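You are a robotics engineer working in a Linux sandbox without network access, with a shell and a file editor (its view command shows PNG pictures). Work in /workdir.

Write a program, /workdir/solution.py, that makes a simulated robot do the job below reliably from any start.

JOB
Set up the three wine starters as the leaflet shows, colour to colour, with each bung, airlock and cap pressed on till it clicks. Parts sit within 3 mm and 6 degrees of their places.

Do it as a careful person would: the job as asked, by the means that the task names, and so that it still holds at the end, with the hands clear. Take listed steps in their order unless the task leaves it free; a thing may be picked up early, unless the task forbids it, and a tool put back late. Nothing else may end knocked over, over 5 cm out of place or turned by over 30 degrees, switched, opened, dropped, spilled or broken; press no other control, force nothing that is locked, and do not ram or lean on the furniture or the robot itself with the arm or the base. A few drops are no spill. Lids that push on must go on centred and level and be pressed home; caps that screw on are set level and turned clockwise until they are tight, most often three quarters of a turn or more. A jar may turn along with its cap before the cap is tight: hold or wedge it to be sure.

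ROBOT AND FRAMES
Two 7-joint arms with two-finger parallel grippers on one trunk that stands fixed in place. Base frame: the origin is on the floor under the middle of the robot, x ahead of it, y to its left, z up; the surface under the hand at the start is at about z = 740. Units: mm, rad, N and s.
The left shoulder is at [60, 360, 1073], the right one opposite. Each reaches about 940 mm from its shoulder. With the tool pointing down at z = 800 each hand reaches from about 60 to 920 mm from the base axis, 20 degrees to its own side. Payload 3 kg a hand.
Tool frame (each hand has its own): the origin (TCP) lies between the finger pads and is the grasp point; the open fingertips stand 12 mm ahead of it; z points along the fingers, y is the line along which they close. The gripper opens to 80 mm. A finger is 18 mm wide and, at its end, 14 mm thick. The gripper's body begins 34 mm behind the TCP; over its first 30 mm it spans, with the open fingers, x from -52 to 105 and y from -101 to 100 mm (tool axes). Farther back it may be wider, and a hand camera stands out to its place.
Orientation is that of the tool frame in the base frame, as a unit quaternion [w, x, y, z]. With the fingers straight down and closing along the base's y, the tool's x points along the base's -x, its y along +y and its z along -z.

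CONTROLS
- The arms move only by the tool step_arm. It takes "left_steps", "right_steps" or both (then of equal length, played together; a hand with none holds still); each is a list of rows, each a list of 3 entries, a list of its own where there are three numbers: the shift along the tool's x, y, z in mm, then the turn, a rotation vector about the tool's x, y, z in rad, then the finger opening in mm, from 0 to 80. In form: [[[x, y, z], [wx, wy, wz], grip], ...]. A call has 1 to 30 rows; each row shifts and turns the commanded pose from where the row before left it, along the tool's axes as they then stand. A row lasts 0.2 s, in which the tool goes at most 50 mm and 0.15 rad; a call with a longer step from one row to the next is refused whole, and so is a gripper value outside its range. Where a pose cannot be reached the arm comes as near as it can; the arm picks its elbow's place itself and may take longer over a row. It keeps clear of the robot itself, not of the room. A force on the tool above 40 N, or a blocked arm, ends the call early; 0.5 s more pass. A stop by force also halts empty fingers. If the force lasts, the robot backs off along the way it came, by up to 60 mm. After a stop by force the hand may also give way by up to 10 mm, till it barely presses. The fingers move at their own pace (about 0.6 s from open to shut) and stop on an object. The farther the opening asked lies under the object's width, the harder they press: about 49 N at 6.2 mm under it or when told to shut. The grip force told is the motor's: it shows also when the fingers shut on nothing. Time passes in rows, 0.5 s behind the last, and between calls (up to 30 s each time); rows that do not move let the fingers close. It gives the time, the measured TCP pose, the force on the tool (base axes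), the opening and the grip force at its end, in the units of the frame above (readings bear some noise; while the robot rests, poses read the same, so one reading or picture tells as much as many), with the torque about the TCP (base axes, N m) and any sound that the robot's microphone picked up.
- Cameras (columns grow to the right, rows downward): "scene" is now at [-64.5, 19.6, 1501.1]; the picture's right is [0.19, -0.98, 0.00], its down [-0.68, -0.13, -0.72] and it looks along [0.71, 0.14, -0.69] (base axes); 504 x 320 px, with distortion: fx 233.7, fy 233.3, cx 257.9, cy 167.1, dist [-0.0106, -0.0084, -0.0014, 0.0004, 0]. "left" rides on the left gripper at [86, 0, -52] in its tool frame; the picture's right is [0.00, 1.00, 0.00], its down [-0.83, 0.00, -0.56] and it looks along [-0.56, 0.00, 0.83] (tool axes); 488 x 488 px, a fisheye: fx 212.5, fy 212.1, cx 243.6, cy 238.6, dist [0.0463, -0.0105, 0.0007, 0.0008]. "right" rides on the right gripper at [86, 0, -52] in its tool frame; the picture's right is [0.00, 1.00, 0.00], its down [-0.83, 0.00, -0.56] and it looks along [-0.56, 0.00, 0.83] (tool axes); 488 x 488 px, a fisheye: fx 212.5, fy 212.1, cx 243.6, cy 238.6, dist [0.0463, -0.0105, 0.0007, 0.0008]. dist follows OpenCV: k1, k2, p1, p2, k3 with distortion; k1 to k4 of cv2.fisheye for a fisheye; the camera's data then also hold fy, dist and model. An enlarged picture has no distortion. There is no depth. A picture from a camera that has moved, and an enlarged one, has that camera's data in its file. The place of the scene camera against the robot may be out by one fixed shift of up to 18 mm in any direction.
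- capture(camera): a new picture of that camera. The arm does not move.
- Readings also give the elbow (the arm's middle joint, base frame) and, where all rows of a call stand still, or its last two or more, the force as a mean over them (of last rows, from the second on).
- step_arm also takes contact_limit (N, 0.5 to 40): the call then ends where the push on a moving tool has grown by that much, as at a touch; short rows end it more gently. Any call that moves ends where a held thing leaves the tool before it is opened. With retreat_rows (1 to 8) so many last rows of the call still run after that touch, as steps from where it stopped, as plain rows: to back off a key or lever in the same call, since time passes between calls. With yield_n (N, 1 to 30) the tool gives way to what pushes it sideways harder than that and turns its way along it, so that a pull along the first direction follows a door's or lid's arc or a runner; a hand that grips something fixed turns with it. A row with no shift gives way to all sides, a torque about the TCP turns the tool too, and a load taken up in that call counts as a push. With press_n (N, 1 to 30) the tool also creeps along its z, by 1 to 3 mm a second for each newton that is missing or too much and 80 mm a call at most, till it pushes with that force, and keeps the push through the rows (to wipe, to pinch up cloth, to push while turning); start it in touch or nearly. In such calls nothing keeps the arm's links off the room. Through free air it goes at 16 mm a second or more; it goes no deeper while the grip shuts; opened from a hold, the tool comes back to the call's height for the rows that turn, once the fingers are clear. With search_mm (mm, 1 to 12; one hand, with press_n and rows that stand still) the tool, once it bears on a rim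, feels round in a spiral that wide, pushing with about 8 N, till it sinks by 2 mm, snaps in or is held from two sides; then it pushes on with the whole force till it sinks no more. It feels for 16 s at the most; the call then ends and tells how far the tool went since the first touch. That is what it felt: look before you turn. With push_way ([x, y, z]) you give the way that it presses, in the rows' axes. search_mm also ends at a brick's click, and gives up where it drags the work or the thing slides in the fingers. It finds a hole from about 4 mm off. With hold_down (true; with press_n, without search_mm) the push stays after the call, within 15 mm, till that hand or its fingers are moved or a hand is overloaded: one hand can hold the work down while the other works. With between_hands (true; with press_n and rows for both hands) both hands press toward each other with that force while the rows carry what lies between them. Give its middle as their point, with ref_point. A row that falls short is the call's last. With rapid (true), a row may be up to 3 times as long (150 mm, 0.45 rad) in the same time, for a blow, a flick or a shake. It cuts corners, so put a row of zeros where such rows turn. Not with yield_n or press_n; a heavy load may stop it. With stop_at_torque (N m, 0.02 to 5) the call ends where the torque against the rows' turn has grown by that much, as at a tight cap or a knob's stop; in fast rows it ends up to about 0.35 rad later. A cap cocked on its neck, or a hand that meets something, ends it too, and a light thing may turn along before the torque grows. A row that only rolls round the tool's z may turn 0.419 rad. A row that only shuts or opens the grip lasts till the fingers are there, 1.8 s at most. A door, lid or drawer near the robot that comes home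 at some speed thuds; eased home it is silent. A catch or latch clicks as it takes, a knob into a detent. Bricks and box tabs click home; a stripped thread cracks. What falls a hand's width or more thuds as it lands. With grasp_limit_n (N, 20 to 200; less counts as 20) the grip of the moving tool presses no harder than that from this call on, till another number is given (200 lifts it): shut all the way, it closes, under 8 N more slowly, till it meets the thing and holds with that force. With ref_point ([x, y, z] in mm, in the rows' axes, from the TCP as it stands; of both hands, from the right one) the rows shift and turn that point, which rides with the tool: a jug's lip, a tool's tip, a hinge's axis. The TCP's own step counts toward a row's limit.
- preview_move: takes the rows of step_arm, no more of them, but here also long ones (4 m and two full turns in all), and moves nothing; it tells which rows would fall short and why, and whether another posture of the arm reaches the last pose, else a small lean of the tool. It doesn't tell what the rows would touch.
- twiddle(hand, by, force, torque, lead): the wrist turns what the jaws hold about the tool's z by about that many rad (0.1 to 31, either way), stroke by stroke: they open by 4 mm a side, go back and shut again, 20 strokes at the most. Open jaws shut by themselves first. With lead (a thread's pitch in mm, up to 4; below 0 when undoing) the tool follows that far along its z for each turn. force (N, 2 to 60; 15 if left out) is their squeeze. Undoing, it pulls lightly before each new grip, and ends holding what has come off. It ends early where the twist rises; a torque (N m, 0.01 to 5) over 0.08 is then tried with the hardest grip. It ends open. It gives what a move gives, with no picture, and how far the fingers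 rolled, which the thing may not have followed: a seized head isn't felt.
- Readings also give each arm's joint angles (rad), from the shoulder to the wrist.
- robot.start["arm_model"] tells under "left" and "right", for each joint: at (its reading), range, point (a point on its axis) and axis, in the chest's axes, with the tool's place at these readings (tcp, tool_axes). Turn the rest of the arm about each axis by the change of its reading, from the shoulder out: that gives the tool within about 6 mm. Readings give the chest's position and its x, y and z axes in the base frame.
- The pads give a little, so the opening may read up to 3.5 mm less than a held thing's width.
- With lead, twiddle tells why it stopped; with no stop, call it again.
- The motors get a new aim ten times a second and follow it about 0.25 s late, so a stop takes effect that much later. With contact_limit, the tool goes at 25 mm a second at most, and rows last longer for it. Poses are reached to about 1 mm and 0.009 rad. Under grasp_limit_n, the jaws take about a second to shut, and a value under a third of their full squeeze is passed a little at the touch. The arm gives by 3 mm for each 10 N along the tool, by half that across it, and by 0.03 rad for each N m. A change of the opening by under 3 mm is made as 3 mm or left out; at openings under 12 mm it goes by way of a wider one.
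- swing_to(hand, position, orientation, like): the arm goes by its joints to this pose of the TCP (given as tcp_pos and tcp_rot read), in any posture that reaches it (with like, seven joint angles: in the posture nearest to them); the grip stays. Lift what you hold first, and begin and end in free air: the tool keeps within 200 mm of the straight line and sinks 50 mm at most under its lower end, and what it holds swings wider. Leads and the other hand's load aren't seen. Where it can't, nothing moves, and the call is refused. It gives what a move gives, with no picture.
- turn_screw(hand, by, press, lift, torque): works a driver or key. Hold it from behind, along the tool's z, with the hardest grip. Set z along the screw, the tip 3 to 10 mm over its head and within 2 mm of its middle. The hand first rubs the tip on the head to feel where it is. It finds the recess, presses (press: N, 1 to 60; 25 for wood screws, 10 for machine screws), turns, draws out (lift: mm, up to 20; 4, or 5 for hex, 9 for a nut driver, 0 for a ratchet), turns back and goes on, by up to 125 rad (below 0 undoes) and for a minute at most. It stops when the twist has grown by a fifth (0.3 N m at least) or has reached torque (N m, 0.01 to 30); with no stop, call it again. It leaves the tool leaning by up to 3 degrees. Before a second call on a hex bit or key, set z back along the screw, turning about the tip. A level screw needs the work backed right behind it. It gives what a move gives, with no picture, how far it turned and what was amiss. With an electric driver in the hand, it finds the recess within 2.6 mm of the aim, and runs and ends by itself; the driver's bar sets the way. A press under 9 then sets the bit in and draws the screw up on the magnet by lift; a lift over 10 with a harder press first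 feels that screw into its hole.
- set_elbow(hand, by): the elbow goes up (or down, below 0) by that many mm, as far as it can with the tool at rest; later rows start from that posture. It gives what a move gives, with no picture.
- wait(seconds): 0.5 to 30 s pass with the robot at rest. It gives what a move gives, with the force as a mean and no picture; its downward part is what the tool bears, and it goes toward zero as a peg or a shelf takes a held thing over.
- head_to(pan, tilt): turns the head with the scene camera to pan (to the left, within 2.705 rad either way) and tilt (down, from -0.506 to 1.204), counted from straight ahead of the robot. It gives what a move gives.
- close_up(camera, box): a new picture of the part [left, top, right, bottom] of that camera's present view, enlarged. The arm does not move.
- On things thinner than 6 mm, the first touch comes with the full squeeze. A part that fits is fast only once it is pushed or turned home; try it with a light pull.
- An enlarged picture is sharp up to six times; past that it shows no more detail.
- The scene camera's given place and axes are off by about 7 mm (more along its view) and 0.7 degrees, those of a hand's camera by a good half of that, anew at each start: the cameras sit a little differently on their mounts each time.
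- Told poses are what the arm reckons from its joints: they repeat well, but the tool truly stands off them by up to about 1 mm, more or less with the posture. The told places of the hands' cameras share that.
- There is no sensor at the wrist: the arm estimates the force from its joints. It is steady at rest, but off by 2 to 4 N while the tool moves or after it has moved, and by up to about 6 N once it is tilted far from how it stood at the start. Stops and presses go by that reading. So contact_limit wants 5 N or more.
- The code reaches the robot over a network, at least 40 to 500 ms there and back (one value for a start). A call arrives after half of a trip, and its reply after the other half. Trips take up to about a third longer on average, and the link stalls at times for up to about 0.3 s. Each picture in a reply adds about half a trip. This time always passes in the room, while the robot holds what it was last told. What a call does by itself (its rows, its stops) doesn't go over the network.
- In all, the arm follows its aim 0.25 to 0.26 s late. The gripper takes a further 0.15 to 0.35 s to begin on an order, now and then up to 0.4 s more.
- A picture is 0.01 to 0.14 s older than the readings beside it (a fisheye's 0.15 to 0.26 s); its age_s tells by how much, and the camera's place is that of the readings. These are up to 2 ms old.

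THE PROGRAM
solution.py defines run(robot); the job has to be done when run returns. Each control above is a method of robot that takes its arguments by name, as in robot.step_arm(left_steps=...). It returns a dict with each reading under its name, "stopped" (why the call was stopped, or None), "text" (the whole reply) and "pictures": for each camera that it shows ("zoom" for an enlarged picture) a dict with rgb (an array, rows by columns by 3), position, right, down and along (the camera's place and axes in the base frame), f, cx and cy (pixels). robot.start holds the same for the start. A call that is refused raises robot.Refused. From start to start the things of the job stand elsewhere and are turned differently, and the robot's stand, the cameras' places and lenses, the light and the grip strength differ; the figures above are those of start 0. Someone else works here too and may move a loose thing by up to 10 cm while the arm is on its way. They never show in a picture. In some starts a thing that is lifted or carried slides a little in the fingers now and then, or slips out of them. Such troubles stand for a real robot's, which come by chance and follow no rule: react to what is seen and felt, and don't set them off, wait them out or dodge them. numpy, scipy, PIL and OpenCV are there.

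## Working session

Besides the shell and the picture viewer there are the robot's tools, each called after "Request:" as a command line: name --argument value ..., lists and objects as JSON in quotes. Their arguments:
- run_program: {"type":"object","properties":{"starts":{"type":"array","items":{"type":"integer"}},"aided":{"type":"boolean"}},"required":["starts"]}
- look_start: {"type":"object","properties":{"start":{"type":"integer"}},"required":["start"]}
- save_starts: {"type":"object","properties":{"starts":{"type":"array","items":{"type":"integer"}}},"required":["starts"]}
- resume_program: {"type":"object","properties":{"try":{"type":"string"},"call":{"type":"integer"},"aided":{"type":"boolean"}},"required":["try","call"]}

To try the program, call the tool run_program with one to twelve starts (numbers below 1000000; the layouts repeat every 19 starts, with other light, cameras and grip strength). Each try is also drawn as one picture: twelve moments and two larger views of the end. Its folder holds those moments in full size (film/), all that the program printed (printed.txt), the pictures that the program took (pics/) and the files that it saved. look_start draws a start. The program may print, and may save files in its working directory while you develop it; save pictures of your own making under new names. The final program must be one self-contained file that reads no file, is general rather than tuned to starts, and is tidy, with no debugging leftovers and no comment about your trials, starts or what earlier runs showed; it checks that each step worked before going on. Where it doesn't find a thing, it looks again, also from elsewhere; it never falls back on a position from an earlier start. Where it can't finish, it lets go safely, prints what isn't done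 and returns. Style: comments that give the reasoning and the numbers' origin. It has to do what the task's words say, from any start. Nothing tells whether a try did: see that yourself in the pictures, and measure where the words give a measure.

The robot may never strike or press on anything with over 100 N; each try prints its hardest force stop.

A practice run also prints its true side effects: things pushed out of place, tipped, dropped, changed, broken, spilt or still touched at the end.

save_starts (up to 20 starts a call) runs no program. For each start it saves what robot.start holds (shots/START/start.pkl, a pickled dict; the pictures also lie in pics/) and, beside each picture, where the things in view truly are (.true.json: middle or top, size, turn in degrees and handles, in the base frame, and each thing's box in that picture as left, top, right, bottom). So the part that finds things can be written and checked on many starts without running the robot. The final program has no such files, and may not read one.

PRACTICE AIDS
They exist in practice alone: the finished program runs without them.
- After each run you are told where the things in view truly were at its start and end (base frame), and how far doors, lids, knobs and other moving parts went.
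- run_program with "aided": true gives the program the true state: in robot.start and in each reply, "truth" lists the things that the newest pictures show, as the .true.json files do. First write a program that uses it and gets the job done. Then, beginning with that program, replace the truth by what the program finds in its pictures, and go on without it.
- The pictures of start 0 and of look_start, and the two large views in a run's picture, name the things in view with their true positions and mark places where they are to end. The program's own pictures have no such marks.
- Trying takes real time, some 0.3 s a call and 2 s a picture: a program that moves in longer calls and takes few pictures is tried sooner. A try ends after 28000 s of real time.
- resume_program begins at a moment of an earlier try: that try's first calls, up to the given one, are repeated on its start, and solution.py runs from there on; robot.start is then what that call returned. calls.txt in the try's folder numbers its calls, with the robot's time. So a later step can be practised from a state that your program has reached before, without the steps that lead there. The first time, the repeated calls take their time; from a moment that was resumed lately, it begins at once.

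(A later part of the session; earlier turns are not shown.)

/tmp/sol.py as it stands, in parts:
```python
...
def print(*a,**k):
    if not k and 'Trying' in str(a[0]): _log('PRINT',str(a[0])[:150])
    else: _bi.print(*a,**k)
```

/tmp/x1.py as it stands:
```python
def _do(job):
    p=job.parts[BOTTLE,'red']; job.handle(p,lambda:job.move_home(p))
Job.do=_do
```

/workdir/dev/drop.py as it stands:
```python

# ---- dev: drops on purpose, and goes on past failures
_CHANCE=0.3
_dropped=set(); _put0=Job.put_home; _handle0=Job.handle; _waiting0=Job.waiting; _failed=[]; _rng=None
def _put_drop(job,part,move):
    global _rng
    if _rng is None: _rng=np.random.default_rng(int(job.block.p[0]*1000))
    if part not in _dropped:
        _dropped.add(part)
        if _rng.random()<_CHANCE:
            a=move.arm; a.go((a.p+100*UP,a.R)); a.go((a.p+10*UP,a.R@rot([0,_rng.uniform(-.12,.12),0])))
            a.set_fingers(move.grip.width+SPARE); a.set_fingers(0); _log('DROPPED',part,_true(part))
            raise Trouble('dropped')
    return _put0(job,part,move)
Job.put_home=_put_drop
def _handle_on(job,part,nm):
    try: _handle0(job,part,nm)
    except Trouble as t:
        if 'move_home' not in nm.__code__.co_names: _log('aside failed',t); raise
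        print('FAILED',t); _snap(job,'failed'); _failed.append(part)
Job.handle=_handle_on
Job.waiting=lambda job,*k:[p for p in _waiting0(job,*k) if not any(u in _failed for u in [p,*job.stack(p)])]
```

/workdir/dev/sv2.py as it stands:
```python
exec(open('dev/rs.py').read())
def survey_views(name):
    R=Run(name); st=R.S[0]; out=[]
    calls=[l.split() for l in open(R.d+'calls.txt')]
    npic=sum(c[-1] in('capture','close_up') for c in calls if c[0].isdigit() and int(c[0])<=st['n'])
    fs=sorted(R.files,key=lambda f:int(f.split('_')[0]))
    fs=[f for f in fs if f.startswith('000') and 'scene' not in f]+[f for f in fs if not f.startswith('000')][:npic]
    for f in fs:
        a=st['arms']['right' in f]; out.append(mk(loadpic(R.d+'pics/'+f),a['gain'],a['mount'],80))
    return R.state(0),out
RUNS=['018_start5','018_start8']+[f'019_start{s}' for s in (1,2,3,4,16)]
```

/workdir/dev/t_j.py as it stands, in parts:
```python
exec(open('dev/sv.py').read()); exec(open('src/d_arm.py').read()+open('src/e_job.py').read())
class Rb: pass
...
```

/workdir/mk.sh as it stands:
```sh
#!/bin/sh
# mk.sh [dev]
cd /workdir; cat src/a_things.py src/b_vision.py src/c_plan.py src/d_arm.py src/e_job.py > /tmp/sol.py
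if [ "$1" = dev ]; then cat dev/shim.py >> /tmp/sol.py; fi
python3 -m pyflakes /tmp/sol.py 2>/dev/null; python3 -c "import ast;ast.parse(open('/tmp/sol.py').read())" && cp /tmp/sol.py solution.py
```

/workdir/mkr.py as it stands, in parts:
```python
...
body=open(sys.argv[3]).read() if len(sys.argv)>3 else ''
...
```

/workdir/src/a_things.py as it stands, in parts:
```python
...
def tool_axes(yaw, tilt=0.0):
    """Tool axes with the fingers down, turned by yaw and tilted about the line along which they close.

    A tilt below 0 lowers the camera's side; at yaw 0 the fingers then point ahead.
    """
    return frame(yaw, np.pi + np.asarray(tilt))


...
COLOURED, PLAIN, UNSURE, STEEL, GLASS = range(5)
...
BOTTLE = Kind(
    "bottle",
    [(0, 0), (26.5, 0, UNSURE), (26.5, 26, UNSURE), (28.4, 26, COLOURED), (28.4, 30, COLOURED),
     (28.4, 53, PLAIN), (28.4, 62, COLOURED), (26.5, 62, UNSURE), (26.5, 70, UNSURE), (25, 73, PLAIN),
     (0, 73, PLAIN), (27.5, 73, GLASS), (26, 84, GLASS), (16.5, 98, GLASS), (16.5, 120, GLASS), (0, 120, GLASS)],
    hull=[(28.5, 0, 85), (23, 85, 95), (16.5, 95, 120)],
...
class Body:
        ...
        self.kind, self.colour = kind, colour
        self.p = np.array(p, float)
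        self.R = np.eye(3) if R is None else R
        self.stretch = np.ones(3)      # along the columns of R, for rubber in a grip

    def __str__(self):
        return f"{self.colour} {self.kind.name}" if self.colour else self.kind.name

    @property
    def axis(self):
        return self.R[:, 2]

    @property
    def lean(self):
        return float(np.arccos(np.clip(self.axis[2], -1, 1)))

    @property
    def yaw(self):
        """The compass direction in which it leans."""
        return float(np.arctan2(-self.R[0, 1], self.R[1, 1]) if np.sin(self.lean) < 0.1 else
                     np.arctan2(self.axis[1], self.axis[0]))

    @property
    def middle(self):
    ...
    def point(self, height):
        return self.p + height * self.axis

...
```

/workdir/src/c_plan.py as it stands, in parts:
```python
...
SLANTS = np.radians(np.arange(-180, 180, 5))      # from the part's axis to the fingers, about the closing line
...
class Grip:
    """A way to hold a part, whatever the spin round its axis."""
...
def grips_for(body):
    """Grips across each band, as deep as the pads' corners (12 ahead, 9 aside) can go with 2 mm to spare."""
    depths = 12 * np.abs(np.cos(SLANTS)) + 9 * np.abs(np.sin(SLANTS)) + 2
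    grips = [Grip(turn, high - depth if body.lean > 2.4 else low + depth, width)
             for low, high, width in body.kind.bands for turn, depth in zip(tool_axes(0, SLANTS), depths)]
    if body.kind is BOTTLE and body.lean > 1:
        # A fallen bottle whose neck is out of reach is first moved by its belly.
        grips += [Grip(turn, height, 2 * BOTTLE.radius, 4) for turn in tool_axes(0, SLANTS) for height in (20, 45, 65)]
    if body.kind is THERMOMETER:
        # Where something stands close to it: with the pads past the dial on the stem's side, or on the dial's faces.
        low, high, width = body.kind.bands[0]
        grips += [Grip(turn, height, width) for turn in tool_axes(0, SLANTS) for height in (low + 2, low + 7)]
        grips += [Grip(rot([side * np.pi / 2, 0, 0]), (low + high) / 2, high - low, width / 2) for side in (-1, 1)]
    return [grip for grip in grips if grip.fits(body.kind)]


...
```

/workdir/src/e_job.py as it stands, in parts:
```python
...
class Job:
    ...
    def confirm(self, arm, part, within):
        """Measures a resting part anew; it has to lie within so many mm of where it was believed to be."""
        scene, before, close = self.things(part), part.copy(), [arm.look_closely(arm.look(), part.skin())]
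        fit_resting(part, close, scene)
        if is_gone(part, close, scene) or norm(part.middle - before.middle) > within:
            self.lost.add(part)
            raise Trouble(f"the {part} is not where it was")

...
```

View /tmp/m.png

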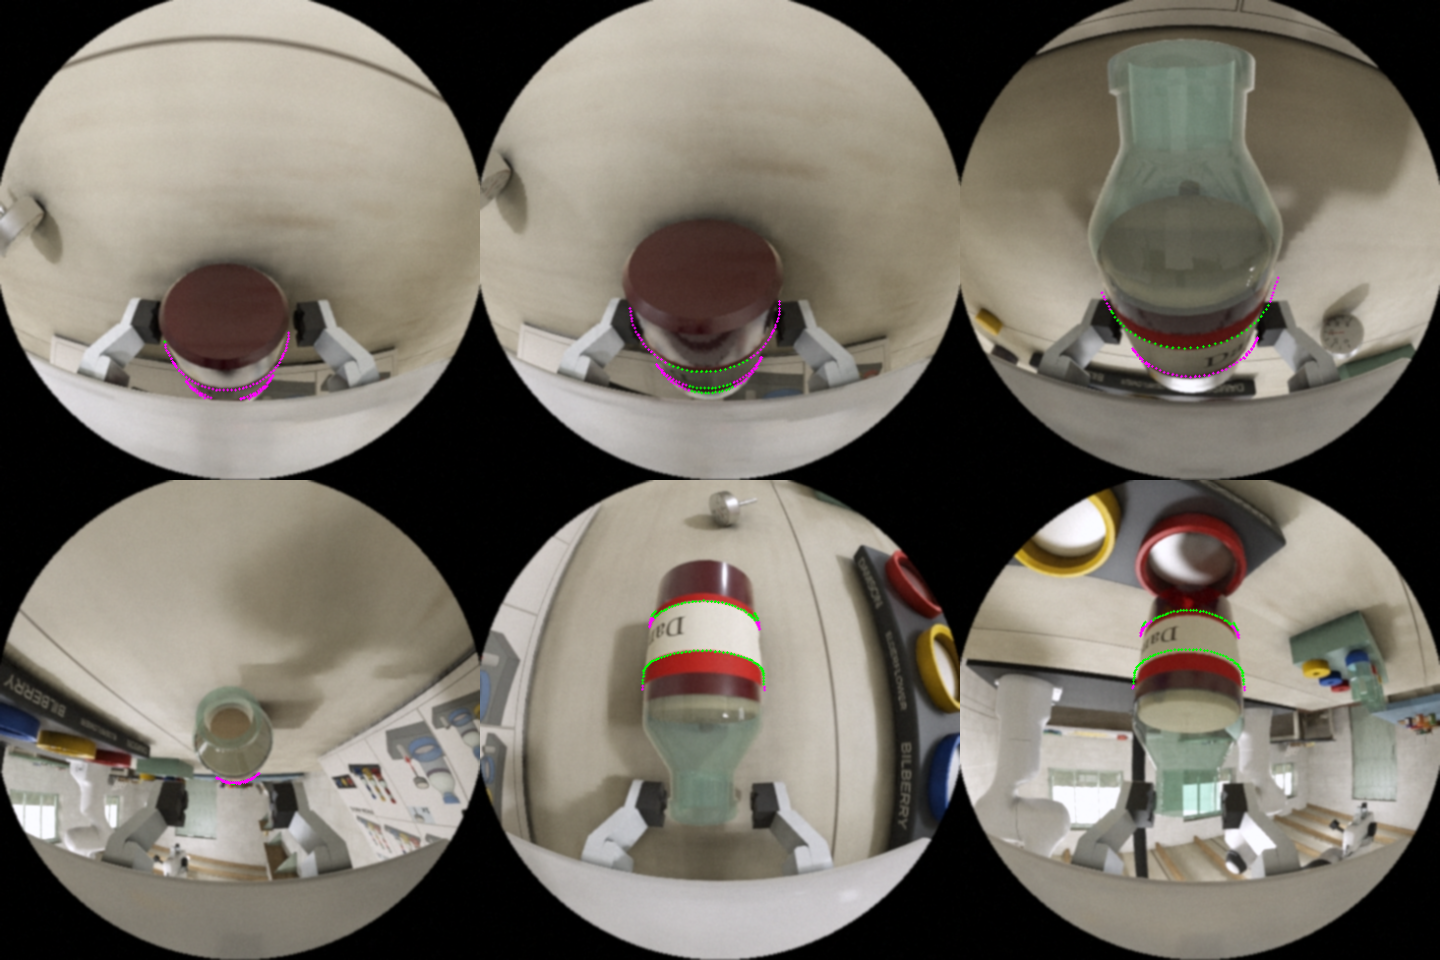

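```bash
cd /workdir && python3 - <<'E'
import glob,re,collections
D=collections.defaultdict(list)
for f in sorted(glob.glob('runs/01[5-9]*/log.txt')+glob.glob('runs/02*/log.txt')):
    cur=None
    for l in open(f):
        m=re.search(r'plan (\w+ )?(bottle|airlock|bung|cap|thermometer) .*slant (-?\d+)',l)
        if m: cur=(m[2],int(m[3])); continue
        m=re.search(r'is_there (\w+ )?(\w+) (-?[\d.]+)',l)
        if m and cur and m[2]==cur[0]: D[cur].append(float(m[3]))
for k in sorted(D):
    v=sorted(D[k]); print(k,len(v),v[0],v[len(v)//2],end=' | ')
E
```

```text
('bottle', -105) 10 -0.02 0.39 | ('bottle', -95) 8 0.16 0.36 | ('bottle', -90) 13 0.16 0.42 | ('bottle', -80) 3 0.32 0.48 | ('bottle', -45) 10 0.36 0.53 | ('bottle', -15) 3 0.44 0.48 | ('bottle', -5) 3 0.33 0.36 | ('bottle', 0) 3 0.48 0.48 | ('bottle', 55) 2 0.09 0.49 | ('bottle', 90) 3 0.31 0.46 | ('bottle', 115) 10 0.43 0.44 | ('bottle', 120) 2 0.4 0.53 | ('bung', -10) 5 0.62 0.67 | ('bung', 20) 3 0.69 0.69 | 
```

```bash
cd /workdir && grep -h " plan " runs/01[0-9]*/log.txt runs/020*/log.txt | grep -o "\(bottle\|airlock\|bung\|cap\|thermometer\).*slant -\?[0-9]*" | sed 's/ .*slant//' | sort | uniq -c | sort -k2,2 -k3,3n | awk '{printf "%s %s x%s | ",$2,$3,$1}'; echo; grep -h "is_there" runs/019*/log.txt | head -3
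```

```text
  34   68.6     is_there red bottle 0.43 True 
  38   73.4     is_there red bottle 0.44 True 
  44   85.7     is_there red bottle 0.55 True grep: runs/020*/log.txt: No such file or directory
```

```bash
cd /workdir && ls runs | tr '\n' ' '; grep -h "slant" runs/019*/log.txt | head -2; grep -h "slant" runs/01[0-9]*/log.txt | grep -o "\(bottle\|airlock\|bung\|cap\|thermometer\).*slant -\?[0-9]*" | sed 's/ .*slant//' | sort | uniq -c | sort -k2,2 -k3,3n | awk '{printf "%s %s x%s | ",$2,$3,$1}'
```

```text
002_start0 003_start3 004_start8 005_start0 006_start0 007_start0 009_start5 009_start8 010_start16 010_start20 010_start22 010_start36 011_start0 011_start16 011_start5 011_start8 012_start0 012_start5 012_start8 013_start5 014_start8 015_start8 016_start8 017_start0 017_start5 017_start8 018_start5 018_start8 019_start1 019_start16 019_start2 019_start3 019_start4 019_start8 020_start2 021_start10 021_start11 021_start12 021_start13 021_start14 021_start15 021_start17 021_start18 021_start4 021_start6 021_start7 021_start9 022_start4 023_start4   26   44.3 plan 0.3 left slant 0 h 113.0 w 32 spins [  0. 140.] to [402.  53. 764.] 0.0 cpu 0.6
  50   93.1 plan 0.01 left slant 0 h 113.0 w 32 spins [190.   0.] to [484.  62. 764.] 0.0 cpu 0.6
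```

```bash
cd /workdir && python3 - <<'E'
import glob,re,collections
D=collections.defaultdict(list)
for f in sorted(glob.glob('runs/01[5-9]*/log.txt')+glob.glob('runs/020*/log.txt')):
    cur=None
    for l in open(f):
        m=re.search(r'plan .*slant (-?\d+)',l)
        if m: cur=int(m[1]); continue
        m=re.search(r'is_there (\w+ )?(bottle|airlock|bung|cap|thermometer) (-?[\d.]+)',l)
        if m and cur is not None: D[m[2],cur].append(float(m[3]))
for k in sorted(D):
    v=sorted(D[k]); print(*k,f'n{len(v)}',v[0],v[len(v)//2],end=' | ')
E
```

```text
airlock -5 n4 0.46 0.48 | airlock 0 n50 0.01 0.45 | airlock 5 n3 0.37 0.37 | bottle -10 n8 0.42 0.49 | bottle -5 n5 0.44 0.59 | bottle 0 n66 0.07 0.49 | bottle 5 n38 0.23 0.43 | bottle 10 n8 0.32 0.45 | bottle 15 n4 0.37 0.55 | bung -10 n10 0.59 0.62 | bung 0 n4 0.6 0.63 | bung 5 n42 0.01 0.53 | bung 10 n23 0.0 0.6 | bung 15 n33 0.2 0.59 | bung 20 n53 0.22 0.65 | bung 25 n18 0.2 0.67 | cap -20 n4 0.27 0.45 | cap -10 n30 0.18 0.51 | cap -5 n30 0.16 0.42 | cap 0 n57 0.2 0.57 | cap 5 n30 0.0 0.48 | cap 10 n4 0.49 0.63 | cap 20 n12 -0.0 0.56 | thermometer 0 n1 0.53 0.53 | thermometer 5 n1 0.56 0.56 | thermometer 55 n6 0.08 0.35 | thermometer 125 n3 0.33 0.41 | 
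```

```bash
cd /workdir && python3 - <<'E'
p='src/c_plan.py'; s=open(p).read()
old=s[s.index("    depths = 12 * np.abs(np.cos(SLANTS))"):s.index("    if body.kind is BOTTLE and body.lean > 1:")]
new='''    slants = SLANTS[SLANTS < 0.3] if GLASS in body.kind.looks else SLANTS      # else the camera looks through the glass
    depths = 12 * np.abs(np.cos(slants)) + 9 * np.abs(np.sin(slants)) + 2
    grips = [Grip(turn, high - depth if body.lean > 2.4 else low + depth, width)
             for low, high, width in body.kind.bands for turn, depth in zip(tool_axes(0, slants), depths)]
'''
s=s.replace(old,new,1)
s=s.replace('''    if body.kind is BOTTLE and body.lean > 1:
''','''    if body.is_fallen_bottle:
''',1)
open(p,'w').write(s)
p='src/a_things.py'; s=open(p).read()
s=s.replace('''    @property
    def middle(self):
        return self.point(self.kind.height / 2)
''','''    @property
    def is_fallen_bottle(self):
        return self.kind is BOTTLE and self.lean > 1

    @property
    def middle(self):
        return self.point(self.kind.height / 2)
''',1)
open(p,'w').write(s)
p='src/e_job.py'; s=open(p).read()
s=s.replace('''believed to be."""
        scene, before''','''believed to be."""
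        if part.is_fallen_bottle:      # its glossy label only mirrors at so flat an angle; the grip's width has to tell
            return
        scene, before''',1)
open(p,'w').write(s)
E
sed -i "s/'red'/'blue'/" /tmp/x1.py; python3 mkr.py 022_start4 29 /tmp/x1.py
```

```text
resume at call 231 located
```

Request:
resume_program --try "022_start4" --call 231 --aided true

```text
start 4: the program ran to its end; ended at 518 s after 43 calls; force stops 0; side effects: none; picture: runs/024_start4/film.png
truly, at the start (base frame, mm): bottle warming block middle [523.0, 246.0, 770.0], turned 89.0 degrees; damson starter bottle middle [690.0, 176.0, 800.0], turned -28.0 degrees; elderflower starter bottle middle [571.0, 642.0, 800.0], turned 127.0 degrees; bilberry starter bottle middle [498.0, 514.0, 800.0], turned -66.0 degrees; dial thermometer middle [683.0, 50.0, 758.0], turned -61.0 degrees; red bung middle [476.0, -162.0, 779.0], turned -95.0 degrees; red airlock middle [536.0, -115.0, 799.0], turned -95.0 degrees; red airlock cap middle [711.0, 584.0, 748.0], turned 43.0 degrees; yellow bung middle [485.0, -59.0, 779.0], turned -95.0 degrees; yellow airlock middle [532.0, -167.0, 799.0], turned -95.0 degrees; yellow airlock cap middle [637.0, 429.0, 748.0], turned 39.0 degrees; blue bung middle [481.0, -110.0, 779.0], turned -95.0 degrees; blue airlock middle [541.0, -63.0, 799.0], turned -95.0 degrees; blue airlock cap middle [370.0, 497.0, 748.0], turned -160.0 degrees; draining block middle [506.0, -139.0, 760.0], turned -95.0 degrees
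truly, at the end (base frame, mm): bottle warming block middle [523.0, 246.0, 770.0], turned 89.0 degrees; damson starter bottle middle [783.0, 181.0, 768.0], turned -87.0 degrees; elderflower starter bottle middle [522.0, 228.0, 824.0], turned -38.0 degrees; bilberry starter bottle middle [525.0, 313.0, 824.0], turned -153.0 degrees; dial thermometer middle [683.0, 50.0, 758.0], turned -61.0 degrees; red bung middle [476.0, -162.0, 779.0], turned -95.0 degrees; red airlock middle [536.0, -115.0, 799.0], turned -95.0 degrees; red airlock cap middle [711.0, 584.0, 748.0], turned 43.0 degrees; yellow bung middle [485.0, -59.0, 779.0], turned -95.0 degrees; yellow airlock middle [532.0, -167.0, 799.0], turned -95.0 degrees; yellow airlock cap middle [637.0, 429.0, 748.0], turned 39.0 degrees; blue bung middle [481.0, -110.0, 779.0], turned -95.0 degrees; blue airlock middle [541.0, -63.0, 799.0], turned -95.0 degrees; blue airlock cap middle [370.0, 497.0, 748.0], turned -160.0 degrees
The three starters and the thermometer are set up.
```

```bash
cd /workdir && ./mk.sh dev && sed -i 's/_CHANCE=0.3/_CHANCE=0.2/' dev/drop.py && cat dev/drop.py >> solution.py && python3 -c "import solution" && (python3 dev/pl.py 0 2 4 6 8 10 12 14 16 18 > /tmp/a.txt & python3 dev/pl.py 1 3 5 7 9 11 13 15 17 > /tmp/b.txt; wait; sort -n /tmp/a.txt /tmp/b.txt | cut -c1-200)
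```

```text
0 y:l0.3 b:l0.0 r:l0.1 y:l1.1 r:l1.7 b:l0.1 b:l0.1 r:l0.1 y:l0.0 y:l0.0 b:l0.1 r:l0.6 T:r14.9>r2.8>r1.1 43
1 r:l0.3 y:l0.0 b:l0.0 y:l0.8 r:r3.4 b:r0.4 y:r0.1 r:r0.1 b:r0.0 y:r0.0 r:r0.0 b:l0.3 T:l6.3>l2.4 37
2 r:l0.3 y:l0.2 b:l0.8 r:l0.9 y:r1.0 b:r0.3 y:r0.1 r:r0.1 b:r0.0 r:r0.1 y:l0.3 b:l0.2 T:l2.9>l1.0 35
3 r:l0.3 y:l0.0 b:l0.2 r:l0.9 y:l1.4 b:l0.1 y:l0.1 r:l0.1 b:l0.0 y:l0.0 b:l0.0 r:l0.1 T:r4.1>r1.3 35
4 r:l0.3 y:l0.0 b:l0.0 r:l0.7 y:r1.2 b:l0.6 y:l0.1 r:l0.1 b:l0.0 r:l0.0 y:l0.1 b:l0.5 T:r3.2>l1.4 34
5 r:l0.3 y:l0.0 b:l0.0 r:l0.9 y:r1.2 b:l0.4 y:l0.1 r:l0.1 b:l0.0 r:l0.0 b:l0.0 y:l0.1 T:r7.3>l3.0 35
6 b:l0.3 r:l0.0 y:l0.1 y:l1.5 r:r1.6 b:r0.3 y:r0.1 r:r0.1 b:r0.0 r:r0.0 y:l0.3 b:l0.2 T:r4.1>r1.3 34
7 r:l0.3 y:l0.0 b:l0.0 r:l0.7 y:r1.6 b:l0.6 y:l0.1 b:l0.1 r:l0.0 y:l0.1 b:l0.3 r:r0.3 T:r3.4>r1.7 37
8 y:l0.3 r:l0.0 b:l0.1 r:l0.8 y:r1.0 b:r0.5 b:r0.1 y:r0.3 r:l0.3 y:l0.0 b:l0.0 r:l0.5 T:l4.3>r1.5 34
9 r:l0.3 b:l0.0 y:l0.4 y:l0.7 r:r1.6 b:r0.7 y:r0.1 b:r0.1 r:r0.0 y:r0.0 r:l0.4 b:l0.1 T:l3.5>l1.4 36
10 r:l0.3 b:l0.0 y:r0.3 y:r0.9 r:r3.2 b:r0.6 y:r0.1 r:r0.1 b:r0.0 r:l0.4 b:l0.4 y:l1.5 T:r4.3>l1.6 30
11 y:l0.3 b:l0.0 r:l0.1 y:l1.5 r:r2.8 b:l0.4 b:l0.1 r:l0.1 y:l0.1 y:l0.0 b:l0.1 r:l0.1 T:r1.5 31
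12 r:r0.3 y:l0.3 b:l0.0 r:l0.8 y:r1.0 b:r0.3 y:r0.1 r:r0.1 b:r0.0 r:l0.3 y:l0.0 b:l0.0 T:l1.0 30
13 r:l0.3 y:l0.0 b:l0.0 y:l0.9 r:r1.6 b:l0.7 b:l0.1 r:l0.2 y:r0.3 y:r0.0 b:r0.0 r:l0.3 T:l4.2>r1.7 35
14 ASIDE blue bung:r10.3 r:l0.3 b:l0.0 y:l0.0 y:l0.3 r:r0.9 b:r0.9 y:r0.1 r:r0.1 b:r0.0 b:r0.0 r:l0.3 y:l0.1 T:r2.6 30
15 r:l0.3 y:l0.0 b:l0.0 y:l0.8 r:r4.6 b:l0.4 b:l0.1 r:l0.1 y:r0.4 r:r0.0 b:r0.0 y:l0.3 T:r3.4>r1.0 31
16 y:l0.3 b:l0.0 r:l0.1 y:l0.8 r:r1.2 b:l0.7 b:l0.1 r:l0.1 y:r0.3 y:r0.0 b:r0.0 r:r0.2 T:r3.2>r1.3 40
17 r:r0.3 y:l0.3 b:l0.1 y:l1.1 r:r3.0 b:r0.3 y:r0.1 r:r0.1 b:r0.0 r:l0.3 y:l0.1 b:l0.5 T:l6.2>r1.7 38
18 b:l0.3 r:l0.0 y:l0.2 r:l0.7 y:r1.0 b:l0.6 ASIDE yellow cap:l1.8 y:l0.1 r:l0.1 b:l0.0 y:l0.0 b:r0.3 r:r0.0 T:r2.4 33
```

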